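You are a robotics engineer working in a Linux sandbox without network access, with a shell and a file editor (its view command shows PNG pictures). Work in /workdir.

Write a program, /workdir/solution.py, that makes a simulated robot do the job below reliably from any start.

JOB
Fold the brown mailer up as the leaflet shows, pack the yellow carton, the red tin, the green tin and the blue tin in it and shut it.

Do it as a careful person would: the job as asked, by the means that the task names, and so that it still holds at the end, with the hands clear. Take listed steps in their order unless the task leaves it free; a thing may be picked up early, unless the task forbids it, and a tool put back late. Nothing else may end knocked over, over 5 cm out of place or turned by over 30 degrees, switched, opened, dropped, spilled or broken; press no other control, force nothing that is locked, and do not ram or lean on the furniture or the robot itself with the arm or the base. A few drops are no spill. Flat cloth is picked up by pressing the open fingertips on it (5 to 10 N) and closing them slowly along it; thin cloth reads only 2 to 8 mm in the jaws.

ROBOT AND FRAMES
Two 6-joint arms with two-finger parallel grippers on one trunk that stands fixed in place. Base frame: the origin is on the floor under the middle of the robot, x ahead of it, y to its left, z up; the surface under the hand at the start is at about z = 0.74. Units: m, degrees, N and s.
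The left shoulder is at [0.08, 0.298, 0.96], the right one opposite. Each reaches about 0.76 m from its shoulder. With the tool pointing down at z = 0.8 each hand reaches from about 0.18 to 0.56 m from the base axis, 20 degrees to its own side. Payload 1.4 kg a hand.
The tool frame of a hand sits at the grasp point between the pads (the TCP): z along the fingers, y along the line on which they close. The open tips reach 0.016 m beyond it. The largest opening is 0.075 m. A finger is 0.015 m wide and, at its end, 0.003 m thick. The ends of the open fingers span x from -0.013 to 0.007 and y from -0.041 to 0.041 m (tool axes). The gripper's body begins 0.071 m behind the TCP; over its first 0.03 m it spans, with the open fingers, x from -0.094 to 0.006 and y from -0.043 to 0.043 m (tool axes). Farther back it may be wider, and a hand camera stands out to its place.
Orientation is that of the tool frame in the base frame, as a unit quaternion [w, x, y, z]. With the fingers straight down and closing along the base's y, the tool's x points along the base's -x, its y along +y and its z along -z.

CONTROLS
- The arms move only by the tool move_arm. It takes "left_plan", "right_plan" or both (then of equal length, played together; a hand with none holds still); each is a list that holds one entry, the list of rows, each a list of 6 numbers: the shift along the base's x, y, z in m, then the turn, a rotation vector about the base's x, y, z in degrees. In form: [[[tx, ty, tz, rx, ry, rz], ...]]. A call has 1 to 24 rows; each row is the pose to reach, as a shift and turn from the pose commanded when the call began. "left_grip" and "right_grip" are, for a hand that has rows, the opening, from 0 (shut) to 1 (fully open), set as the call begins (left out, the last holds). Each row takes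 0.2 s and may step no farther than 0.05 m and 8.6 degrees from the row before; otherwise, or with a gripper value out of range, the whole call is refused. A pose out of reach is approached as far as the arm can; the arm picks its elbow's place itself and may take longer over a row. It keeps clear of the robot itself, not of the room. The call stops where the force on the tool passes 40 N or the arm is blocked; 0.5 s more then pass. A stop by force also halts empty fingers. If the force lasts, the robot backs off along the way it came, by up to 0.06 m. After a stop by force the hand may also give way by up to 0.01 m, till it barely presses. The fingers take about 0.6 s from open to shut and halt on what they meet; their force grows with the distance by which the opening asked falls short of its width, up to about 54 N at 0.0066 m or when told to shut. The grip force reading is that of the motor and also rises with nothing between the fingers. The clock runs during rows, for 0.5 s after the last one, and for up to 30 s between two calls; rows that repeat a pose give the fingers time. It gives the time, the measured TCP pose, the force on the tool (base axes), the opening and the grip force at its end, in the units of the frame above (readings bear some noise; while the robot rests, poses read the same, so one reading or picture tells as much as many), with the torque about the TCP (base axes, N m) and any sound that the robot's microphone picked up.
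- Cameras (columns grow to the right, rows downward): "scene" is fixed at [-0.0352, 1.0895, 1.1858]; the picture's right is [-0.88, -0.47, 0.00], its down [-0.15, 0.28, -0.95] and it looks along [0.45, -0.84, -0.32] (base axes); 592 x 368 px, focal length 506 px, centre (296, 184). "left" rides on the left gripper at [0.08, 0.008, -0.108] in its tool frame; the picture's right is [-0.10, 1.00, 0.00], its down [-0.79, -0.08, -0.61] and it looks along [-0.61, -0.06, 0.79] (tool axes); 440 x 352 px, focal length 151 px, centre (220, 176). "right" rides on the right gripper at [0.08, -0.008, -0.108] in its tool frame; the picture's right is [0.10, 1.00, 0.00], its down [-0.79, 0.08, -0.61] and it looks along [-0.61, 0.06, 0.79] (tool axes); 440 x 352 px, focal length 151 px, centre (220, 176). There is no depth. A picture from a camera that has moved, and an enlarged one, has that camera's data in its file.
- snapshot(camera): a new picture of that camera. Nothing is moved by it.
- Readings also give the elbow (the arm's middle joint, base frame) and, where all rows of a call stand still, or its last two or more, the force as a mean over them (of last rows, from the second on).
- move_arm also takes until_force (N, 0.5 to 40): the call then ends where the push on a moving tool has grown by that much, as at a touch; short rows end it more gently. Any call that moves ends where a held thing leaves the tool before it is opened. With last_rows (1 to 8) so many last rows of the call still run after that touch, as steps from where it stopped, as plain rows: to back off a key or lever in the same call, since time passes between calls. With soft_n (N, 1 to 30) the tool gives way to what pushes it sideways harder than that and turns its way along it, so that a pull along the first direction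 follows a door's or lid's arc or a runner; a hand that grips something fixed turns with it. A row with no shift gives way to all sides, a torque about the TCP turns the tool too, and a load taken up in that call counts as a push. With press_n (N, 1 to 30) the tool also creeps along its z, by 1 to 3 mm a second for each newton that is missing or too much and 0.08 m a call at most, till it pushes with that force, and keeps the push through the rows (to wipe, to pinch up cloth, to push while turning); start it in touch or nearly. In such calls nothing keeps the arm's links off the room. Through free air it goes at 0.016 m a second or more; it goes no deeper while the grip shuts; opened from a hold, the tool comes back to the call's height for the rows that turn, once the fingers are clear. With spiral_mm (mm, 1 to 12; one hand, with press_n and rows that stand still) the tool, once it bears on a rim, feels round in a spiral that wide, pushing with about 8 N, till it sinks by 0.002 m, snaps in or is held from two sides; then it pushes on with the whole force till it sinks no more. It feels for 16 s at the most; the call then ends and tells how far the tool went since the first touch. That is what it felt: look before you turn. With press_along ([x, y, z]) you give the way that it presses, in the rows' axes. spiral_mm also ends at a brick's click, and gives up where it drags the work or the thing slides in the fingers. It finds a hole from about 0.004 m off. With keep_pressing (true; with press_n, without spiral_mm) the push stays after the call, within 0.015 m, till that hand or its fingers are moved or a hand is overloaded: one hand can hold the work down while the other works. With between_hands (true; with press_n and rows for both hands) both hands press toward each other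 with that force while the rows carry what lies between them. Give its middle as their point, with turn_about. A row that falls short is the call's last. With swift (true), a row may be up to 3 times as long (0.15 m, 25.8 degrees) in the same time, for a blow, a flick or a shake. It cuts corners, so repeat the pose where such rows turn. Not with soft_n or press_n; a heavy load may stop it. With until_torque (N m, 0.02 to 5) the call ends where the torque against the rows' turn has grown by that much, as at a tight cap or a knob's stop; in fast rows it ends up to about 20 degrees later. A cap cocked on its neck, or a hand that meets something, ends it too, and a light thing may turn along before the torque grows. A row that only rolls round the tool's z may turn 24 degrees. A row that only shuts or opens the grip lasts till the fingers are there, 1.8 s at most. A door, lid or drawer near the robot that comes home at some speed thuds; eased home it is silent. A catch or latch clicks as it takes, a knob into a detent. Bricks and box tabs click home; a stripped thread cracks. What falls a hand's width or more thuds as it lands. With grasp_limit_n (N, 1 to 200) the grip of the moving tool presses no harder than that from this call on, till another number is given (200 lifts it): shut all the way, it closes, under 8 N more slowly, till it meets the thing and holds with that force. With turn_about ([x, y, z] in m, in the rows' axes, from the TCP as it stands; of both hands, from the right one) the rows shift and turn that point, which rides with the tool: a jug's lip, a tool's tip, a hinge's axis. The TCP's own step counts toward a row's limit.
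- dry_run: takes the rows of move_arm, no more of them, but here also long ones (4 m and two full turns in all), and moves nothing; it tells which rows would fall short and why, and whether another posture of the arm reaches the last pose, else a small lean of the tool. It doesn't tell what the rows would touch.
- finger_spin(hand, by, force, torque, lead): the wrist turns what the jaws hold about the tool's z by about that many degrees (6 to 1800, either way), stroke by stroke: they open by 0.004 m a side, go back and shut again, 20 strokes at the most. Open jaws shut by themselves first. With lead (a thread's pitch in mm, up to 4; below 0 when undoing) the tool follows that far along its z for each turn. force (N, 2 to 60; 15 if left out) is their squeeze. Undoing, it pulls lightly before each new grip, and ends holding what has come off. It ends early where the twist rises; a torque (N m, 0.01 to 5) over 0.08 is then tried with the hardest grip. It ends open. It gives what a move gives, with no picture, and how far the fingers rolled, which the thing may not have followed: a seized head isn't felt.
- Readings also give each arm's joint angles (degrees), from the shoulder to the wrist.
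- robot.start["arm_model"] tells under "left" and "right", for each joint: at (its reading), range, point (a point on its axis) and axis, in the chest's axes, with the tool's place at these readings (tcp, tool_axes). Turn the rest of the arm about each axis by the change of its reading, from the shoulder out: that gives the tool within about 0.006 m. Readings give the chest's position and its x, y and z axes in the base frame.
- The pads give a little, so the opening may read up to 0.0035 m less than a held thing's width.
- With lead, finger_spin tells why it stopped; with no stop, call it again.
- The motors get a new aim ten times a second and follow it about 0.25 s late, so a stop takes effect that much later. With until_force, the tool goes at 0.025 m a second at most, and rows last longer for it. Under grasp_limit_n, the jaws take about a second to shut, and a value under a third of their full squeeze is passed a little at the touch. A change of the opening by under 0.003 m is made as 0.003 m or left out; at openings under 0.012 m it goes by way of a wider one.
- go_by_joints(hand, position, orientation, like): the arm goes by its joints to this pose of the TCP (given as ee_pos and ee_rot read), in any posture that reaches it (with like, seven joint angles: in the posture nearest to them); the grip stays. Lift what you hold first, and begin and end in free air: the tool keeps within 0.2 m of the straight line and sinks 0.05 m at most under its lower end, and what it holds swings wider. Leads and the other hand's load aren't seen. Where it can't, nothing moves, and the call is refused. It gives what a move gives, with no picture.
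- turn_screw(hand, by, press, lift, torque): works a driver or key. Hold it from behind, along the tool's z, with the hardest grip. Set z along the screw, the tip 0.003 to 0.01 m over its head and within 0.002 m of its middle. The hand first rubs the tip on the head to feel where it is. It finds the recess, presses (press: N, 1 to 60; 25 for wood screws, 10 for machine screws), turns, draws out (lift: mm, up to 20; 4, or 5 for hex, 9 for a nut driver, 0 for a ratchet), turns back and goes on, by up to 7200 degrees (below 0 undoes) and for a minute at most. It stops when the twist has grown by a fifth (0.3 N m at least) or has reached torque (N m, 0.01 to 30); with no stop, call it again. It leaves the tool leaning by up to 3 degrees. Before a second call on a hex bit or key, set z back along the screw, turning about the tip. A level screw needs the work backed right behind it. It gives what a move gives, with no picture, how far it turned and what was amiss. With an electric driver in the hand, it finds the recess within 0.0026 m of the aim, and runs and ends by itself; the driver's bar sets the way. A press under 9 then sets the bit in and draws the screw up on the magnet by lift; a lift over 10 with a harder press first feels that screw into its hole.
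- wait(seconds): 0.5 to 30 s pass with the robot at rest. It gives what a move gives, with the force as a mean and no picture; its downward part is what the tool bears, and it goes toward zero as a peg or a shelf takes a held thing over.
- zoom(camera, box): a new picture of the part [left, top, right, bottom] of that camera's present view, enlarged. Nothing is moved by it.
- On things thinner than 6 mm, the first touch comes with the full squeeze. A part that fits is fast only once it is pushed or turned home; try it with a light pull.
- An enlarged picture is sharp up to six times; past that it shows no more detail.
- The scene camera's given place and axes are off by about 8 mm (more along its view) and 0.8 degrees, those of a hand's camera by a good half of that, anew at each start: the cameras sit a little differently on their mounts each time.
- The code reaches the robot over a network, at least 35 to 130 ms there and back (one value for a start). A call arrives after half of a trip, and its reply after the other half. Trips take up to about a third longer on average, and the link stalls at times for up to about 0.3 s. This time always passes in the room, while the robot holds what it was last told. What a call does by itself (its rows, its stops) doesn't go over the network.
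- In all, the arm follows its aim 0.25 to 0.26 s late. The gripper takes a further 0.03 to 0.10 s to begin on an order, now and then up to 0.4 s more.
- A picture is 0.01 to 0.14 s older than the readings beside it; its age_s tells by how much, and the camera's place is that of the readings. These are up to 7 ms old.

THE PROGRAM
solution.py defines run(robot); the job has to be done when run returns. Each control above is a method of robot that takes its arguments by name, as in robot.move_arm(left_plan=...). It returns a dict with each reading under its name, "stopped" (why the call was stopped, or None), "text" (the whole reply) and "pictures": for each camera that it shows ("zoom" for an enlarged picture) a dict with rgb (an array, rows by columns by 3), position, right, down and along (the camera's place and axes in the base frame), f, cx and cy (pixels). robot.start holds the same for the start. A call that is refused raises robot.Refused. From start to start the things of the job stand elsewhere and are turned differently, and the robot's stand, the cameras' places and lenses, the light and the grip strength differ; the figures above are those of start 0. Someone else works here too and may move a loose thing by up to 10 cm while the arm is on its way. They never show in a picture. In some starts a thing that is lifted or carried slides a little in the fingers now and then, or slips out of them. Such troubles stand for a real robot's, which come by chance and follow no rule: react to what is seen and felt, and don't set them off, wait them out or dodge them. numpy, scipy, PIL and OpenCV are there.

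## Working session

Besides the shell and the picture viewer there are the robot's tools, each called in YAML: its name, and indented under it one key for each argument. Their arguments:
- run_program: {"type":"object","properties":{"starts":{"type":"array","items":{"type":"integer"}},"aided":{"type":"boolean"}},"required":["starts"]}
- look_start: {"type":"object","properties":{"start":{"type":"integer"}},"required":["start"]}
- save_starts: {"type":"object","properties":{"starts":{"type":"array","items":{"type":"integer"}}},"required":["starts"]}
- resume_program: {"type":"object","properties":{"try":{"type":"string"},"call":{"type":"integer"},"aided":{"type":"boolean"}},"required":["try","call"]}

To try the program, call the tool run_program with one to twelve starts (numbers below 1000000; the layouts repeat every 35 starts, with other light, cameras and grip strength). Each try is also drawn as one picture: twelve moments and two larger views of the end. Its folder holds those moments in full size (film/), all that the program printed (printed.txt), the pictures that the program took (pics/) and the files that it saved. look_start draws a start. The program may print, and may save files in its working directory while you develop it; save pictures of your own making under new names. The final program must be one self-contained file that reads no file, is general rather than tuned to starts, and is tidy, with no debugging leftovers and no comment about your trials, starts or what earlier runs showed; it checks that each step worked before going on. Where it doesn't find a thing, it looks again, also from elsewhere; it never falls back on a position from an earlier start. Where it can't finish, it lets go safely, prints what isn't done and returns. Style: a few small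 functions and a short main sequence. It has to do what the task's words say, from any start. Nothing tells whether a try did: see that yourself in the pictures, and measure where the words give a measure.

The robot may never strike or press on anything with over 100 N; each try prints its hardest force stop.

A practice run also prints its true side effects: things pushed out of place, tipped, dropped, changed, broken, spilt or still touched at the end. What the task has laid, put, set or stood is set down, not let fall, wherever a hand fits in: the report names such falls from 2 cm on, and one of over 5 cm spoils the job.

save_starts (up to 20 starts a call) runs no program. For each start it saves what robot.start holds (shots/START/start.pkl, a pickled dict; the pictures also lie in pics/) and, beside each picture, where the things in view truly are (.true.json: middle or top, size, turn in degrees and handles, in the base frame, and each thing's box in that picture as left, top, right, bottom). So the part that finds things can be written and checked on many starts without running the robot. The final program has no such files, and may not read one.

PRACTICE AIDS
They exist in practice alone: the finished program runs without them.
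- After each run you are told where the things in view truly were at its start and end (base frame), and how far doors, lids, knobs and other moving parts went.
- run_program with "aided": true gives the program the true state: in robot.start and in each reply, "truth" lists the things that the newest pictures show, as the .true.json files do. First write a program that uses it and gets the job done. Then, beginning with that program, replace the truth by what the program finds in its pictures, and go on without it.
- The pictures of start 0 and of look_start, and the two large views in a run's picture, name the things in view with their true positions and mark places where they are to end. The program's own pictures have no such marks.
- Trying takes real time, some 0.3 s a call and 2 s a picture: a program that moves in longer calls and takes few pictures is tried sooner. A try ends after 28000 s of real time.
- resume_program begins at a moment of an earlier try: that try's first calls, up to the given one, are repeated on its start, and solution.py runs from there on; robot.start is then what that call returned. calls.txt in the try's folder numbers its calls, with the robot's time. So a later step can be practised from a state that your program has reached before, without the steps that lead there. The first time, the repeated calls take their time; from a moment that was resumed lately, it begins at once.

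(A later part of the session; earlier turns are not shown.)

```bash
cd /workdir && cat src/80_folding.py src/85_closing.py
```

```text
# ---------------------------------------------------------------- the strokes that fold the walls

def pry_ways(cell, arm, name, width, alongs, best):
    """Ways to pinch a flat panel between its edge and the card behind its crease, and to roll it up."""
    mailer, strokes = cell.mailer.folded({name: 0}), []
    out, axis = mailer.way(name, PANELS[name].out), mailer.way(name, PANELS[name].axis)
    for roll in (50, 42, 36, 30):
        rolls, ways = np.linspace(-1.5, roll, 5), []
        for along, lean, sign, cost in choices(alongs, near(0, 8, 5, 2), {1: 0, -1: 0}):
            point = mailer.point(name, along, width - 0.069, CARD / 2)
            start = touch(rot(out, lean) @ axes(-Z, np.cross(sign * out, -Z)), point, Z, TIP - sign * 0.0355 * Y)
            if cell.borne(point + FULL_GAP * out):
                ways.append((cost + abs(best - roll) / 2, [turn_about(point, axis, a) @ start for a in rolls]))
        shapes = [mailer.folded({name: max(a, 0) * 1.1}) for a in rolls]
        strokes += rank(cell, arm, ways, shapes, FULL_GAP, list(PANELS), depth=0.02)
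    return strokes


def pry_up(cell, stroke):
    """Give a flat panel a lasting bend, so that a finger fits under it."""
    approach(cell, stroke, Z)
    arm, roll = stroke.arm, offset(*stroke.tools[[0, -1]])[3:]
    inward = np.sign(stroke.tools[0][:3, 1] @ np.cross(roll, Z)) * Y
    press_down(cell, arm, stroke.tools[0], 29)
    start, arm.lead, arm.push_at = arm.tool, np.zeros(6), TIP + 0.02 * inward
    cell.follow(arm, [start], rest=1)
    cell.follow(arm, [start], grip=0.05, rest=5, grasp_limit_n=19)
    start, arm.push_at = arm.tool, TIP + arm.gap / 2 * inward
    tools = [turn_about(apply(start, arm.push_at), roll, a) @ start for a in np.linspace(0, np.linalg.norm(roll), 5)]
    for tool, force in zip(tools[1:], (27, 25, 20, 18)):
        arm.push = -force * Z
        cell.follow(arm, [tool], pace=0.005)
    cell.follow(arm, tools[2:3], pace=0.006)
    arm.slacken()
    cell.follow(arm, [arm.aim, moved(arm.aim, 0.002 * Z)], grip=FULL_GAP, rest=2, grasp_limit_n=200)
    let_go(cell, arm, -0.04 * arm.tool[:3, 2])


def lay_on(shape, name, turn, along, out):
    """The pose in which the shut fingers touch a panel's outer face, with their tips as near as may be to this point."""
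    normal = -shape.way(name, Z)
    tool = touch(shape.place[:3, :3] @ turn, shape.point(name, along, out, -CARD / 2), normal)
    balls = hand_balls(0)[:2 * len(FINGER)]
    local = apply(inv(shape.frames[name]) @ tool, balls[:, :3])
    return moved(tool, normal * (local[:, 2] + balls[:, 3])[PANELS[name].beyond(local) < 0.001].max(initial=0))


def skim(mailer, turn, u, v):
    """The pose with the fingertips just clear of the table at this place."""
    return touch(mailer.place[:3, :3] @ turn, apply(mailer.place, [u, v, 0.003]), Z)


def front_wall_ways(cell, arm):
    """Ways to slip the shut fingers under the front wall's edge, and to carry it up and over."""
    mailer, rest = cell.mailer, cell.mailer.angles['front']
    bends = [rest, rest, *np.linspace(rest + 10, 130, 7), 143, 154]
    shapes = [mailer.folded({'front': bend}) for bend in bends]
    edge = apply(inv(mailer.place), mailer.point('front', 0, 0.0646))[0]
    ways = []
    for along, lean, turned, spin, cost in choices(near(arm.side * 0.045, 0.03, 1, 1), near(52, 6, 2, 2.5), near(0, 12, 3, 1.5),
                                                   {0: 0, 180: 0}):
        turns = [leaning(np.interp(bend, (60, 138), (lean, 35)), 180 + turned, spin) for bend in bends]
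        path = [lay_on(shape, 'front', turn, along, 0.0646 - min(bend / 2000, 0.018)) for shape, turn, bend in zip(shapes, turns, bends)]
        entry = ([skim(mailer, turns[0], edge + u, along) for u in (-0.008, min(rest / 2500, 0.012))] if rest < 45
                 else [moved(path[0], mailer.way('front', -air * Z)) for air in (0.012, 0.004)])
        ways.append((cost, entry + path[2:]))
    return rank(cell, arm, ways, shapes, touched=['front'], depth=0.075, count=3)


def lid_lift_ways(cell, arm):
    """Ways to slip the shut fingers under a wing from the side, up to its root, and to lift the lid by it."""
    mailer, side = cell.mailer, arm.side
    shapes = [mailer.folded({'back': bend, 'lid': 0.15 * bend}) for bend in (0, 0, 0, 15, 35, 60, 88)]
    ways = []
    for lean, turned, cost in choices(near(55, 5, 1, 2), near(0, 12, 2, 1.5)):
        turn = leaning(lean, side * (90 + turned), 90 - 90 * side)
        entry = [skim(mailer, turn, 0.195, side * v) for v in (0.156, 0.12, 0.088)]
        ways.append((cost, entry + [moved(entry[2], shape.point('lid', 0, 0.0664) - shapes[0].point('lid', 0, 0.0664))
                                    for shape in shapes[3:]]))
    return rank(cell, arm, ways, shapes, touched=['lid', 'back'], ignored=[arm.name + ' wing'], count=3)


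def back_wall_ways(cell, arm):
    """Ways to bring the shut fingers behind the half-raised lid from the side, and to fold the back wall far over."""
    mailer, side, rest = cell.mailer, arm.side, cell.mailer.angles['back']
    bends = [rest, rest, *np.linspace(rest + 8, 154, 8)]
    shapes = [mailer.folded({'back': bend, 'lid': 4 if bend > rest else min(mailer.angles['lid'], 0)}) for bend in bends]
    ways = []
    for lean, toward, spin, cost in choices(near(52, 6, 1, 0), near(65, 15, 3, 0), near(0, 30, 6, 0)):
        path = [lay_on(shape, 'lid', leaning(np.interp(bend, (90, 154), (lean, 28)), side * toward, spin), side * 0.073, 0.018)
                for shape, bend in zip(shapes, bends)]
        aside = [moved(path[0], mailer.way('lid', [0, side * v, -0.008])) for v in (0.05, 0)]
        ways.append((cost, aside + path[2:]))
    return rank(cell, arm, ways, shapes, touched=['lid', 'back', arm.name + ' wing'], count=3, depth=0.04)


def ear_ways(cell, arm, end):
    """Ways to push an ear round its crease with the shut fingertips, low down and from the side."""
    mailer, name, sign = cell.mailer, f'{arm.name} {end} ear', -1 if end == 'front' else 1
    rest = mailer.angles[name]
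    bends = [rest - 11, rest, *np.linspace(rest + 20, 146, 6)]
    shapes, steps = [mailer.folded({name: bend}) for bend in bends], []
    for shape, bend in zip(shapes, bends):
        best, ways = np.interp(bend, (0, 140), (58, 105)), []
        for lean, toward, spin, cost in choices(near(46, 8, 2, 0.7), near(best, 13, 2, 0.7), near(0, 20, 9, 0)):
            tool = lay_on(shape, name, leaning(lean, arm.side * (90 - sign * (90 - toward)), spin), -sign * 0.019, 0.04)
            air = -apply(inv(shape.frames[name]) @ tool, TIP)[2]
            ways.append((cost + (500 if bend < 50 else 150) * max(air - 0.008, 0), tool))
        steps.append(ways)
    return chain(cell, arm, steps, shapes[1:2] + shapes[1:], touched=[name], depth=0.06)


def upright_ways(cell, arm, name):
    """Ways to push the front or back wall upright from outside."""
    mailer, sign = cell.mailer, -1 if name == 'front' else 1
    shapes, ways = [mailer.folded({name: bend}) for bend in (min(mailer.angles[name], 84) - 8, 84, 93)], []
    for along, lean, toward, spin, cost in choices(near(0.065, 0.015, 1, 1), near(25, 12, 2, 0.7), near(50, 25, 2, 0.5), near(0, 30, 6, 0)):
        turn = leaning(lean, arm.side * (90 - sign * (90 - toward)), spin)
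        ways.append((cost, [lay_on(shape, name, turn, arm.side * along, 0.045) for shape in shapes]))
    return rank(cell, arm, ways, [mailer] + shapes[1:], touched=[name], count=3, depth=0.04)


def sweep(cell, stroke, free, back, most=0.5, way=None, lag=0.03):
    """Play a stroke whose first poses meet no load, stay at its end while the crease sets, and go some poses back."""
    approach(cell, stroke, way)
    arm, tools = stroke.arm, stroke.tools
    cell.follow(arm, tools[:free], pace=0.006)
    cell.shove(arm, [*tools[free:], tools[-1]], most, lag)
    cell.robot.wait(seconds=9)
    arm.slacken()
    cell.follow(arm, tools[::-1][1:back + 1])
    let_go(cell, arm, -0.06 * arm.tool[:3, 2])


def flap_ways(cell, arm, name, points, far, rest):
    """Ways to pinch a wing or the tuck at one of these points of the blank, to turn it to the far angles, and back to rest."""
    mailer = cell.mailer
    shapes = [mailer] + [mailer.folded({hinge: np.interp(step, (0, 4, 6), (mailer.angles[hinge], far[hinge], rest[hinge])) for hinge in far})
                         for step in range(7)]
    ways = []
    for (u, v), slant, sign, cost in choices(points, near(45, 15, 4, 0.5), {1: 0, -1: 0}):
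        z = rot(Z, slant * arm.side) @ -X
        R = axes(z, np.cross(sign * Z, z))
        grip = pose([u, v * arm.side, CARD / 2] - R @ TIP, R)
        ways.append((cost, [mailer.frames[name] @ grip @ pose(-0.037 * Z)] + [shape.frames[name] @ grip for shape in shapes[1:]]))
    return rank(cell, arm, ways, shapes, [0.03, 0.03] + [0.003] * 6, ignored=[name], count=4)


def turn_flap(cell, stroke):
    approach(cell, stroke)
    arm, tools = stroke.arm, stroke.tools
    cell.follow(arm, tools[1:2], rest=1)
    cell.follow(arm, tools[1:2], grip=0, rest=4, grasp_limit_n=40)
    cell.shove(arm, tools[2:6], 0.5)
    cell.robot.wait(seconds=8)
    cell.shove(arm, tools[6:], 0.5)
    let_go(cell, arm, -0.05 * arm.tool[:3, 2], 0.03)


# Raising a side, step by step: the angles of its outer, top and inner creases, how far from the inner crease the
# fingertips touch, the hand's lean, and its push (N).
RAISE = [(5, 1, 30, 0.05, 54, 0), (20, 3, 36, 0.044, 54, 0), (40, 4, 36, 0.034, 50, 0), (62, 5, 34, 0.02, 42, 0),
         (80, 5, 33, 0.009, 35, 0), (90, 8, 36, 0.009, 30, 4), (90, 25, 38, 0.009, 26, 10), (90, 50, 40, 0.009, 20, 14),
         (90, 75, 42, 0.009, 14, 14), (90, 90, 45, 0.009, 10, 12)]
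# Rolling it over with the jaws astride: the same, but with the air at the outer fingertip in place of a push.
ROLL = [(68, 62, 28, 0.044, 36, 0.014), (80, 60, 27, 0.044, 36, 0.001), (90, 60, 27, 0.044, 30, 0), (90, 72, 34, 0.044, 25, 0),
        (90, 80, 42, 0.044, 21, 0), (90, 85, 52, 0.048, 16, 0), (90, 87, 63, 0.053, 10, 0), (90, 87, 74, 0.058, 2, 0),
        (90, 90, 90, 0.058, 0, 0)]


def side_angles(side, outer, top, inner):
    return {side + ' outer': outer, side + ' top': top, side + ' inner': inner}


def side_shape(mailer, side, outer, top, inner):
    ears = {f'{side} {end} ear': max(mailer.angles[f'{side} {end} ear'], outer) for end in ('front', 'back')}
    return mailer.folded(side_angles(side, outer, top, inner) | ears)


def rank_side(cell, arm, ways, shapes, gaps=0):
    return rank(cell, arm, ways, shapes, gaps, [arm.name + ' inner'], depth=0.075, count=3,
                ignored=[f'{arm.name} {part}' for part in ('outer', 'top', 'front ear', 'back ear')])


def side_raise_ways(cell, arm):
    """Ways to slip the shut fingers under an inner wall, to raise the side, and to bend its narrow top over the ears."""
    mailer, name = cell.mailer, arm.name + ' inner'
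    shapes = [side_shape(mailer, arm.name, *step[:3]) for step in RAISE]
    edge, ways = max(abs(apply(inv(mailer.place), mailer.point(name, 0, 0.0633))[1]), 0.23), []
    for along, pitch, cost in side_choices():
        turns = [side_turn(arm, step[4], pitch) for step in RAISE]
        ways.append((cost, [skim(mailer, turns[0], along, arm.side * (edge + v)) for v in (0.008, -0.012)]
                     + [lay_on(shape, name, turn, along, step[3]) for shape, turn, step in zip(shapes, turns, RAISE)]))
    return rank_side(cell, arm, ways, [mailer, mailer] + shapes)


def raise_side(cell, stroke):
    approach(cell, stroke, Z)
    arm, tools = stroke.arm, stroke.tools
    cell.follow(arm, tools[1:2], pace=0.006)
    for tool, shape, (*_, force) in zip(tools[2:], stroke.shapes[2:], RAISE):
        arm.push = force * shape.way(arm.name + ' inner', Z)
        cell.shove(arm, [tool], 0.6, rest=1)
    cell.robot.wait(seconds=5)
    arm.slacken()
    out = cell.mailer.way('base', arm.side * Y)
    cell.follow(arm, [moved(arm.aim, rise * Z + way * out) for rise, way in ((0, 0), (0.012, 0.01), (0.02, 0.04), (0.04, 0.06))])


def side_roll_ways(cell, arm):
    """Ways to roll a raised side's inner wall down with one finger while the other bears on the outer wall, and to squeeze."""
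    mailer, inner, outer = cell.mailer, arm.name + ' inner', arm.name + ' outer'
    shapes = [mailer] + [side_shape(mailer, arm.name, *step[:3]) for step in ROLL]
    ways = []
    for along, pitch, cost in side_choices():
        path, gaps = [], []
        for shape, (*_, radius, lean, air) in zip(shapes, [(0.044, 38, 0.05), *ROLL]):
            R = mailer.place[:3, :3] @ side_turn(arm, lean, pitch)
            point, outward = shape.point(inner, along, radius, -CARD / 2), -shape.way(outer, Z)
            gap = (shape.point(outer, 0, 0, -CARD / 2 - air) - point) @ outward / abs(R[:, 1] @ outward)
            gaps.append(min(gap, FULL_GAP))
            path.append(pose(point - R @ (TIP - arm.side * gaps[-1] / 2 * Y), R))
        ways.append((cost, [moved(path[0], -0.008 * mailer.way(inner, Z))] + path[1:]))
    return rank_side(cell, arm, ways, shapes, gaps)


def roll_side(cell, stroke):
    """Roll the side over and squeeze it, and then press on its ridge to send the tabs home."""
    approach(cell, stroke)
    arm, tools = stroke.arm, stroke.tools
    for tool, gap in zip(tools[1:-1], stroke.gaps[1:]):
        cell.shove(arm, [tool], 0.4, grip=gap, grasp_limit_n=15)
    cell.follow(arm, [blend(tools[-2], tools[-1], 0.5)], grip=0, rest=4, grasp_limit_n=15)
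    cell.follow(arm, tools[-1:], grip=0, rest=5, grasp_limit_n=35)
    flat = 0.006 < arm.gap < 0.0115
    let_go(cell, arm, 0.08 * Z, 0.03)
    if flat:
        along = apply(inv(stroke.place) @ tools[-1], TIP)[0]
        ridge = touch(tools[-1][:3, :3], apply(stroke.place, [along, arm.side * 0.098, 0.068]), Z)
        cell.follow(arm, [moved(ridge, 0.015 * Z)], grip=0, rest=4)
        cell.settle(arm)
        press_down(cell, arm, ridge, 24)
        let_go(cell, arm, 0.04 * Z)


# ---------------------------------------------------------------- shutting

def astride(R, point, toward, gap):
    """The pose with the tip of one pad at a point, and the other pad a gap away on this side of it."""
    return pose(point - R @ (TIP - np.sign(R[:, 1] @ toward) * gap / 2 * Y), R)


def wing_ways(cell, arm, bend=154, radius=0.037):
    """Ways to push a wing round with one finger, and to squeeze it toward the lid, which the other finger backs."""
    mailer, name = cell.mailer, arm.name + ' wing'
    rest, back = mailer.angles[name], -mailer.way('lid', Z)
    bends = np.r_[rest - 14, np.linspace(rest, 90, 4), 110, 128, 144, bend]
    shapes = [mailer.folded({name: max(a, rest)}) for a in bends]
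    points = [mailer.folded({name: a}).point(name, -0.02, radius, -CARD / 2 - 0.003 * (a < 70)) for a in bends]
    gaps = [0.05 if a <= 90 else (mailer.point('lid', 0, 0, -CARD / 2) - point) @ back + max(130 - a, 0) / 4000 for a, point in zip(bends, points)]
    ways = []
    for lean, toward, spin, cost in choices(near(65, 10, 2, 0.7), near(90, 8, 2, 1.5), {90: 0, -90: 0}):
        R = mailer.place[:3, :3] @ leaning(lean, arm.side * toward, spin)
        ways.append((cost, [astride(R, point, back, gap) for point, gap in zip(points, gaps)]))
    return rank(cell, arm, ways, shapes, gaps, [name, 'lid'], count=3, depth=0.075)


def fold_wing(cell, stroke):
    approach(cell, stroke)
    arm, steps = stroke.arm, list(zip(stroke.tools, stroke.gaps))
    for tool, gap in steps[1:] + steps[-1:]:
        cell.shove(arm, [tool], 0.6, grip=gap, pace=0.005, rest=1)
    cell.robot.wait(seconds=8)
    for tool, gap in steps[-2:-6:-1]:
        cell.follow(arm, [tool], grip=gap)
    let_go(cell, arm, -0.04 * arm.tool[:3, 2])


def shut_ways(cell, arm):
    """Ways to take lid and tuck between the jaws, to squeeze the tuck in, and to bring the lid down with the rear finger."""
    mailer, crease = cell.mailer, cell.mailer.way('lid', Y)
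    lid, tuck = mailer.angles['lid'], mailer.angles['tuck']
    steps = [(lid, tuck), (lid, tuck), (max(lid, 18), tuck + 8), (max(lid, 20), 90), (max(lid, 20), 108), (max(lid, 40), 108),
             (60, 108), (71, 106), (73, 100), (77, 97), (84, 93), (89, 90)]
    shapes = [mailer.folded({'lid': a, 'tuck': b}) for a, b in steps]
    on_tuck, on_lid = (np.array([shape.point(name, 0, out, -CARD / 2) for shape in shapes]) for name, out in (('tuck', 0.04), ('lid', 0.085)))
    chords = on_lid - on_tuck
    chords[:2] = chords[2] + 0.004 * unit(chords[2])
    chords[8:] = [gap * mailer.way('base', [cosd(slope), 0, sind(slope)]) for gap, slope in ((0.05, 16), (0.052, 0), (0.056, -6), (0.056, -8))]
    on_tuck[8:] = on_lid[8:] - chords[8:]
    gaps, ways = np.linalg.norm(chords, axis=1), []
    for along, lean, spin, cost in choices(near(0, 0.02, 2, 1), near(0, 12, 3, 1), {1: 0, -1: 0}):
        path = []
        for point, across, gap in zip(on_tuck, unit(chords), gaps):
            z = rot(across, lean) @ np.cross(crease, across)
            path.append(astride(axes(z, np.cross(spin * across, z)), point + along * crease, across, gap))
        ways.append((cost, [path[0] @ pose(-0.02 * Z)] + path[1:]))
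    return rank(cell, arm, ways, shapes, gaps, ['lid', 'tuck', 'front'], count=3, depth=0.02)


def shut_lid(cell, stroke):
    approach(cell, stroke)
    arm, tools = stroke.arm, stroke.tools
    for tool, gap in zip(tools[1:], stroke.gaps[1:]):
        cell.shove(arm, [tool], 0.6, grip=gap, pace=0.005, rest=1)
    rear = np.sign(tools[-1][:3, 1] @ cell.mailer.way('base', X)) * Y
    arm.lead, arm.push, arm.push_at = arm.lead / 2, -10 * Z, TIP + arm.gap / 2 * rear
    cell.follow(arm, tools[-1:], rest=2)
    cell.robot.wait(seconds=15)
    let_go(cell, arm, 0.06 * Z)
```

```bash
cd /workdir && cat src/86_steps.py src/88_main.py dev/harness.py dev/full.py dev/mk.sh
```

```text
# ---------------------------------------------------------------- the steps of the leaflet

class Fold:
    """One step: the hands and strokes that can do it, the other hand's hold, and the crease angles that it leaves.

    It has worked where the first of these creases stands within the span, and is needless where that angle is enough.
    """

    def __init__(self, what, hands, ways, play, hold, leaves, span, locks=(), enough=np.inf):
        self.what, self.hands, self.ways, self.play, self.hold = what, hands, ways, play, hold
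        self.crease, self.leaves, self.span, self.locks, self.enough = next(iter(leaves)), leaves, span, locks, enough

    def plan(self, cell):
        """The best stroke with its hold, and their score; None where there is no way."""
        strokes, plans = [stroke for name in self.hands for stroke in self.ways(cell, cell.arms[name])], []
        for stroke in sorted(strokes, key=lambda stroke: -stroke.score):
            if self.hold is None:
                return stroke.score, stroke, None
            if not plans or stroke.score + 6 > max(plan[0] for plan in plans):
                plans += [(stroke.score + hold.score, stroke, hold)
                          for hold in self.hold.ways(cell, cell.other(stroke.arm), stroke.shapes, stroke.balls())]
        return max(plans, key=lambda plan: plan[0], default=None)

    def do(self, cell, stroke, hold):
        """Play the stroke, clear the hands away, and look at what came of it. Tells whether it has worked."""
        busy, played = (hold or stroke).arm, False
        cell.park(cell.other(busy))
        try:
            if hold:
                self.hold.take(cell, hold)
                busy = stroke.arm
            self.play(cell, stroke)
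            played = True
        except Failed:
            withdraw(cell, busy)
        if hold and busy is stroke.arm:
            self.hold.leave(cell, hold.arm)
        spans = {name: (min(a, cell.mailer.angles[name]) - 12, max(a, cell.mailer.angles[name]) + 12) for name, a in self.leaves.items()}
        cell.mailer = cell.mailer.folded(self.leaves if played else {})
        cell.inspect(spans)
        if not played or not self.span[0] <= cell.mailer.angles[self.crease] <= self.span[1]:
            return False
        cell.mailer = cell.mailer.folded(dict.fromkeys(self.locks, 90))
        cell.loose -= set(self.locks)
        return True


def withdraw(cell, arm):
    let_go(cell, arm, -0.05 * arm.tool[:3, 2], min(arm.gap + 0.02, FULL_GAP) if arm.gap > 0.001 else None)


def pry(name, width, alongs, roll, rest):
    return Fold('pry up the ' + name, SIDE, partial(pry_ways, name=name, width=width, alongs=alongs, best=roll), pry_up, None,
                {name: rest}, (11, 180))


def ear(side, end):
    return Fold(f'turn in the {side} {end} ear', [side], partial(ear_ways, end=end), partial(sweep, free=2, back=4, lag=0.01),
                Press((0, -0.02, 0.02), SIDE[side] * np.array([0, -0.03, -0.06])), {f'{side} {end} ear': 84, end: 82}, (62, 120))


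def upright(name, enough):
    return Fold(f'set the {name} wall upright', SIDE, partial(upright_ways, name=name), partial(sweep, free=1, back=2, way=Z),
                Press((0, -0.02, 0.02), (0, -0.04, 0.04)), {name: 87}, (77, 105), enough=enough)


def side_wall(side, hold):
    locks = [*side_angles(side, 90, 90, 90), side + ' front ear', side + ' back ear', 'front', 'back']
    return [Fold(f'raise the {side} side', [side], side_raise_ways, raise_side, hold, side_angles(side, 50, 50, 24), (35, 100)),
            Fold(f'roll over the {side} side', [side], side_roll_ways, roll_side, hold, side_angles(side, 90, 90, 90), (80, 100), locks)]


def wing(side):
    return Fold(f'fold the {side} wing', [side], wing_ways, fold_wing, Pinch(), {side + ' wing': 93}, (84, 112))


END_WALLS = [
    pry('right wing', 0.0568, near(0.017, 0.012, 1, 2), 42, 17),
    pry('front', 0.0646, {-0.05: 0, 0.05: 0, -0.075: 2, 0.075: 2}, 50, 26),
    Fold('fold up the front wall', SIDE, front_wall_ways, partial(sweep, free=2, back=5, most=1.3, way=Z),
         Press((0.04, 0.055), (0, -0.04, 0.04)), {'front': 87, 'left front ear': -20, 'right front ear': -20}, (77, 105)),
    Fold('lift the lid', ['right'], lid_lift_ways, partial(sweep, free=3, back=2, way=Z),
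         Press((0, -0.015), (0.03, 0.06, 0)), {'back': 50, 'lid': 4, 'right wing': 25}, (36, 105)),
    Fold('fold up the back wall', ['right'], back_wall_ways, partial(sweep, free=2, back=5, most=1.3),
         Press((0, 0.02, -0.02), (0.19, 0.205)), {'back': 88, 'right wing': 20, 'left back ear': -17, 'right back ear': -17}, (77, 105)),
    Fold('straighten the right wing', ['right'],
         partial(flap_ways, name='right wing', points={(0.205, 0.127): 0}, far={'right wing': -24}, rest={'right wing': -2}), turn_flap,
         Press((0, -0.02, 0.02), (0.06, 0.03, 0.15)), {'right wing': -2}, (-20, 8))]
SIDE_WALLS = [
    *[pry(side + ' inner', 0.0643, {0: 0, -0.008: 1}, 42, 18) for side in SIDE],
    upright('back', 82), upright('front', 80),
    *[ear(side, end) for side in SIDE for end in ('back', 'front')],
    upright('back', 85), upright('front', 85),
    *side_wall('left', Press((0, -0.02, 0.02), (-0.03, -0.06))), *side_wall('right', Pinch())]
FLAPS = [
    wing('left'), wing('right'),
    Fold('fold the tuck', SIDE, partial(flap_ways, name='tuck', points={(0.278, 0.06): 0, (0.278, 0.04): 1, (0.278, 0.02): 2},
                                        far={'tuck': 105, 'lid': -40}, rest={'tuck': 62, 'lid': 8}), turn_flap,
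         Pinch(), {'tuck': 62, 'lid': -3}, (48, 95))]
LID = [Fold('shut the lid', SIDE, shut_ways, shut_lid, None, {'lid': 90, 'tuck': 90}, (84, 100))]


# ---------------------------------------------------------------- the job

def places(xs, ys, yaws):
    """Places for the mailer, the best first; the arguments are families of values with costs."""
    return [on_table(x, y, yaw) for x, y, yaw, _ in sorted(choices(xs, ys, yaws), key=lambda mix: mix[-1])]


def next_stop(cell, goal):
    """Where the mailer can slide to on its way to the goal: the goal itself, a place short of the leaflet, or None."""
    def free(start, end):
        room = [cell.room_at(shape.rim()).min() for shape in cell.mailer.at(start).slid(end, 9)]
        return min(room) > min(room[0] - 0.004, 0.012) and room[-1] > 0.012 and cell.borne(end[:3, 3], 0.07)

    here, way = cell.mailer.place, offset(cell.mailer.place, goal)
    shares = sorted(itertools.product((1, 0.6, 0.3, 0), (1, 1.4), (1, 0.5, 0)), key=lambda share: np.abs(np.subtract(share, 1)).sum())
    stops = (shifted(here, way * [x, y, 0, 0, 0, yaw]) for x, y, yaw in shares)
    return next((stop for stop in stops if free(stop, goal) and free(here, stop)), None) if free(goal, goal) else None


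def rehearse(cell, folds, place):
    """How many of these folds could be done in turn with the mailer at this place and the goods out of the way."""
    stage = copy.copy(cell)
    stage.mailer, stage.items, stage.variety = cell.mailer.at(place), {}, 0
    for count, fold in enumerate(folds):
        if fold.plan(stage) is None:
            return count
        stage.mailer = stage.mailer.folded(fold.leaves)
    return len(folds)


def choose_place(cell, folds, candidates):
    """The number of the first place at which all of these folds can be done, or else the most of them."""
    counts = {}
    for number, place in enumerate(candidates):
        if next_stop(cell, place) is not None:
            counts[number] = rehearse(cell, folds, place)
            if counts[number] == len(folds) or len(counts) > 8 and any(counts.values()):
                break
    if not any(counts.values()):
        raise Failed(f'there is no room to {folds[0].what}')
    return max(counts, key=counts.get)


def bring(cell, goal):
    """Slide the mailer to a place, with the goods out of its way."""
    for _ in range(6):
        stop = next_stop(cell, goal)
        if stop is not None and clear_away(cell, cell.mailer.slid(stop, 7) + [cell.mailer.at(goal)]):
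            cell.inspect()
        if stop is None or within(cell.mailer.place, goal, 0.012, 2.5):
            return
        ways, play = (pull_ways, pull) if cell.mailer.angles['left outer'] == 90 else (drag_ways, drag)
        paths = (cell.mailer.slid(blend(cell.mailer.place, stop, share), 7) for share in (1, 0.6, 0.3))
        strokes = next(filter(None, (ways(cell, shapes) for shapes in paths)), None)
        if strokes is None:
            return
        try:
            play(cell, strokes)
            cell.mailer = strokes[0].shapes[-1]
        except Failed:
            for stroke in strokes:
                withdraw(cell, stroke.arm)
        cell.inspect()


def work(cell, folds, candidates):
    """Do these folds in turn, each in other ways till it has worked, and move the mailer where it leaves no room."""
    place = None
    for number, fold in enumerate(folds):
        untried = list(candidates)
        for cell.variety in (0, 3, 6, 6, 9, 9, 9):
            if cell.mailer.angles[fold.crease] >= fold.enough:
                break
            plan = place is not None and within(cell.mailer.place, place, 0.03, 10) and fold.plan(cell)
            if not plan:
                place = untried.pop(choose_place(cell, folds[number:], untried))
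                bring(cell, place)
                plan = fold.plan(cell)
            if plan and fold.do(cell, *plan[1:]):
                break
        else:
            raise Failed(f'the hands did not manage to {fold.what}')
    cell.variety = 0


def find_things(cell):
    calibrate(cell)
    locate(cell, GOODS)
    cell.inspect()


def fold_walls(cell):
    work(cell, END_WALLS, places({0.39: 0, 0.41: 1, 0.37: 1, 0.355: 3}, {-0.1: 0, -0.06: 0.6, -0.14: 0.5, -0.18: 2}, {-42: 0, -50: 0.7, -36: 1.2}))
    work(cell, SIDE_WALLS, places({0.39: 0, 0.405: 1.5, 0.375: 1.4, 0.35: 3}, near(-0.07, 0.04, 3, 0.5), {1: 0, 8: 1.5, -7: 2, 16: 4}))


def pack(cell):
    for name, (u, v) in PACKED.items():
        move_item(cell, name, [(0, cell.mailer.place @ pose([u, v, CARD]))])
    cell.items = {}
    cell.inspect()


def shut(cell):
    work(cell, FLAPS, [cell.mailer.place] + places(near(0.36, 0.02, 2, 1), near(-0.07, 0.04, 2, 0.5), near(0, 12, 1, 1.5)))
    work(cell, LID, places(near(0.36, 0.02, 2, 1), {-0.03: 0, -0.07: 0.5, -0.11: 2}, {-40: 0, -50: 0.7, -30: 1.2}))


def let_be(cell):
    """Set down what a hand holds, and bring both hands clear as far as may be."""
    for arm in cell.arms.values():
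        try:
            if len(arm.load):
                lower(cell, arm, moved(arm.tool, (TABLE + 0.008 - arm.tip[2]) * Z))
                arm.load = np.zeros((0, 4))
            withdraw(cell, arm)
            cell.park(arm)
        except Failed:
            print(f'The {arm.name} hand could not be brought clear.')


JOB = {'finding the things': find_things, 'folding the mailer': fold_walls, 'packing it': pack, 'shutting it': shut}


def run(robot):
    cell, left = Cell(robot), list(JOB)
    try:
        for step in JOB.values():
            step(cell)
            left.pop(0)
    except (Failed, robot.Refused) as why:
        print(f'Stopped, as {why}. Not done: {", ".join(left)}.')
        if cell.mailer is not None:
            let_be(cell)


import pickle, time, traceback, os, sys
np.set_printoptions(precision=1, suppress=True, linewidth=200)
LOG = []
T0 = time.time()
say, NOTES, BRIEF = print, open('notes.txt', 'w'), []
def print(*a, flush=True):
    line = ' '.join(map(str, a)); NOTES.write(line + '\n'); NOTES.flush()
    if '!!!' in line or line.startswith(('Stopped', 'Traceback', '   STOP', 'The ')): BRIEF.append(line.strip()[:(1500 if 'Trace' in line else 90)])
TRUE_NAMES = {'front wall': 'front', 'back wall': 'back', 'lid': 'lid'}
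for _s in SIDE:
    TRUE_NAMES.update({_s + ' front ear': _s + ' front ear', _s + ' back ear': _s + ' back ear', _s + ' lid wing': _s + ' wing',
                       _s + ' outer wall': _s + ' outer', _s + ' wall top': _s + ' top', _s + ' inner wall': _s + ' inner'})
def short(n): return ''.join(w[0] for w in n.split()).upper() if ' ' in n else n
def true_angles(truth):
    return {TRUE_NAMES.get(t['name'][13:], 'tuck'): t['now'] for t in truth or [] if 'now' in t}
def xyyaw(T): return np.array([T[0, 3] * 1000, T[1, 3] * 1000, angle(T[1, 0], T[0, 0])])
def fmt(a, least=1.5): return ' '.join(f'{short(k)}={v:.0f}' for k, v in a.items() if abs(v) > least)
def true_place(truth):
    m = [t for t in truth or [] if t['name'] == 'brown mailer']
    return (np.array([m[0]['centre'][0] * 1000, m[0]['centre'][1] * 1000, (m[0]['yaw'] + 270) % 360 - 180, m[0]['centre'][2] * 1000, m[0]['tilt']])) if m else None
def callers(n=3, skip=2):
    f = sys._getframe(skip); names = []
    while f and len(names) < n:
        if f.f_code.co_name not in ('follow', 'follow_both', 'play', 'call') and not f.f_code.co_name.startswith(('<', '_')): names.append(f.f_code.co_name)
        f = f.f_back
    return '<'.join(names)
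class Spy:
    def __init__(self, robot):
        self._r, self.start, self.Refused, self.n, self.cell, self.truth, self.waited = robot, robot.start, robot.Refused, 0, None, None, 0
    def __getattr__(self, name):
        def call(**kw):
            t = time.time(); r = getattr(self._r, name)(**kw); self.n += 1; self.waited += time.time() - t
            if r.get('pictures'): self.truth = r.get('truth')
            c = self.cell
            for line in r['text'].split('\n'):
                if any(w in line for w in ('click', 'thud', 'crack', 'sound', 'heard')): print('   SOUND', self.n, line, callers())
                if 'out of reach' in line and not r['stopped']: print('   REACH', self.n, line[:170], callers())
            if r['stopped']: print('   STOP', self.n, r['stopped'][:130], callers())
            e = dict(n=self.n, name=name, kw=kw, r={k: v for k, v in r.items() if k not in ('pictures', 'text')})
            if c is not None and r.get('pictures') and c.mailer is not None:
                e['pic'] = [{k: v for k, v in p.items() if k != 'rgb'} for p in r['pictures'].values()][0]
                e['cams'] = {h: a.camera for h, a in c.arms.items()} | {'scene': c.scene.camera}
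                e['mailer'] = (c.mailer.place, dict(c.mailer.angles)); e['q'] = {h: a.q for h, a in c.arms.items()}
            LOG.append(e)
            return r
        return call
def state_of(cell):
    scene = {k: v for k, v in cell.scene.__dict__.items() if k not in ('rgb', 'warmth', 'tone')}; scene['card'] = scene['card'].astype(np.int8)
    return dict(arms={h: dict(a.__dict__) for h, a in cell.arms.items()}, n=cell.robot.n, mailer=(cell.mailer.place, cell.mailer.angles),
                scene=scene, items={k: dict(v.__dict__) for k, v in cell.items.items()},
                rest={k: v for k, v in cell.__dict__.items() if k not in ('robot', 'arms', 'scene', 'mailer', 'items')})
def mark(cell, name):
    pickle.dump(state_of(cell), open(f'state_{cell.robot.n}.pkl', 'wb')); print(f'== {cell.robot.n} {name}  (real {time.time() - T0:.0f}, waited {cell.robot.waited:.0f})', flush=True)
def restore(spy, path):
    s = pickle.load(open(path, 'rb')); cell = Cell.__new__(Cell); cell.__dict__.update(s['rest']); cell.robot = spy; spy.n = s['n']
    def make(cls, d):
        o = cls.__new__(cls); o.__dict__.update(d); return o
    cell.arms = {h: make(Arm, d) for h, d in s['arms'].items()}; cell.scene = make(View, s['scene']); cell.mailer = Mailer(*s['mailer'])
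    cell.items = {k: make(Item, d) for k, d in s['items'].items()}; spy.cell = cell
    return cell
def recent_truth(k=3):
    t = {}
    for e in LOG[-k:]:
        if 'pic' in e: t.update({x['name']: x for x in e['r'].get('truth') or []})
    return list(t.values())
def peek(cell, tag, p=None, width=0.42):
    s = cell.scene; p = cell.mailer.place[:3, 3] + [0, 0, 0.05] if p is None else p
    u, v = s.project(p); w = s.f * width / apply(inv(s.camera), p)[2] / 2; h = w * 368 / 592
    u = np.clip(u, w, 592 - w); v = np.clip(v, h, 368 - h)
    cell.robot.zoom(camera='scene', box=[int(u - w), int(v - h), int(u + w), int(v + h)]); t = cell.robot.truth
    print(f'   [{cell.robot.n}] {tag}: {true_place(t)} {fmt(true_angles(t))}')
def wrap(owner, name):
    def deco(f):
        old = getattr(owner, name) if owner else globals()[name]
        def _new(*a, **k): return f(old, *a, **k)
        setattr(owner, name, _new) if owner else globals().__setitem__(name, _new)
    return deco
@wrap(Cell, 'play')
def _(old, self, postures, grip=None, **o):
    try:
        return old(self, postures, grip, **o)
    finally:
        with open('trace.txt', 'a') as t:
            for a in postures:
                tip = apply(inv(self.mailer.place), a.tip) * 1000
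                t.write(f'{self.robot.n} {a.name[0]} n{len(postures[a])} tip{tip} miss{offset(a.aim, a.tool)[:3] * 1000} F{a.force} gap {a.gap * 1000:.1f} lead{a.lead} {callers()}\n')
@wrap(Cell, '__init__')
def _(old, self, robot):
    old(self, robot); robot.cell = self
SHARE = [0]
@wrap(None, 'table_share')
def _(old, views, m):
    SHARE[0] = old(views, m)
    if SHARE[0] > 0.06: print(f'   poor fit {SHARE[0]:.3f}', xyyaw(m.place), fmt(m.angles))
    return SHARE[0]
@wrap(Cell, 'look')
def _(old, self, changes=()):
    was = {k: i.place for k, i in self.items.items()}
    v = old(self, changes)
    for k, i in self.items.items():
        if i.place is not was[k]: print('   item seen elsewhere', k, xyyaw(was[k]), xyyaw(i.place))
    pass; M = self.mailer; t = recent_truth(); ta = true_angles(t); tp = true_place(t)
    ang = ' '.join(f'{short(k)}={a:.0f}' + (f'({ta[k]:.0f})' if k in ta else '') for k, a in M.angles.items()
                   if (k in (changes or {}) or k in ta and abs(a - ta[k]) > 3.5 or not ta and changes and k in self.loose))
    print(f'   [{self.robot.n}] {callers(2)} {xyyaw(M.place)} err {None if tp is None else xyyaw(M.place) - tp[:3]} n{M.agree} s{SHARE[0]:.3f} {ang}')
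    return v
@wrap(Fold, 'do')
def _(old, self, cell, s, h):
    mark(cell, f'{self.what} {s.arm.name} {s.score:.0f}' + (f'/{h.score:.0f}' if h else ''))
    ok = old(self, cell, s, h)
    if not ok: print('   !!! NOT DONE', self.what, cell.robot.n)
    return ok
@wrap(None, 'withdraw')
def _(old, cell, arm):
    print('   !!! withdraw', arm.name, repr(sys.exc_info()[1])); return old(cell, arm)
@wrap(None, 'bring')
def _(old, cell, goal):
    mark(cell, f'bring {xyyaw(goal)}'); return old(cell, goal)
@wrap(None, 'rehearse')
def _(old, cell, folds, place):
    n = old(cell, folds, place)
    if n < len(folds): print('   rehearsal', xyyaw(place), 'fails at', folds[n].what)
    return n
@wrap(None, 'move_item')
def _(old, cell, name, targets):
    mark(cell, f'move {name} {xyyaw(cell.items[name].place)} -> {xyyaw(targets[0][1])}'); return old(cell, name, targets)
@wrap(None, 'plan_move')
def _(old, cell, name, targets):
    take, put = old(cell, name, targets); print(*((f'   plan {take.arm.name} {take.score:.0f} {put.score:.0f}', take.tools[0][:3, 2], put.tools[0][:3, 2]) if take else ['   !!! no plan'])); return take, put
@wrap(None, 'locate')
def _(old, cell, names, first=None):
    n = cell.robot.n; old(cell, names, first); t = {x['name']: x for x in recent_truth(cell.robot.n - n)}
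    print(f'   [{cell.robot.n}] located', *[f'{k} {xyyaw(cell.items[k].place)}' + (f' err {(cell.items[k].place[:2, 3] - t[k]["centre"][:2]) * 1000} z {t[k]["centre"][2]:.3f} tilt {t[k].get("tilt")}' if k in t else '') for k in names])
@wrap(None, 'lower')
def _(old, cell, arm, tool):
    ok = old(cell, arm, tool)
    if not ok: print('   !!! lower failed', cell.robot.n, offset(arm.tool, tool)[:3] * 1000)
    return ok
@wrap(None, 'learn_arms')
def _(old, cell):
    ok = old(cell); print('   learnt', ok, cell.robot.n, xyyaw(cell.mailer.place), *[f'\n     {a.errors} {(a.eye - a.mount)[:3, 3] * 1000}' for a in cell.arms.values()]); return ok
@wrap(None, 'calibrate')
def _(old, cell):
    old(cell); mark(cell, f'calibrated leaflet {xyyaw(cell.leaflet)} table {np.array(cell.table) * 1000}')
main = run
def run(robot):
    spy = Spy(robot)
    try:
        experiment(spy)
    except Exception:
        print(traceback.format_exc(limit=-6))
    finally:
        print(f'== end {spy.n} real {time.time() - T0:.0f} waited {spy.waited:.0f} cpu {time.process_time():.0f}')
        say(*BRIEF[-8:], f'end {spy.n} real {time.time() - T0:.0f} cpu {time.process_time():.0f}', sep='\n')
        pickle.dump(LOG, open('log.pkl', 'wb'))
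def experiment(spy):
    main(spy)
#!/bin/bash
cd /workdir; cat src/[1-8]*.py dev/harness.py dev/${1:-e1}.py > solution.py; python3 -m py_compile solution.py
```

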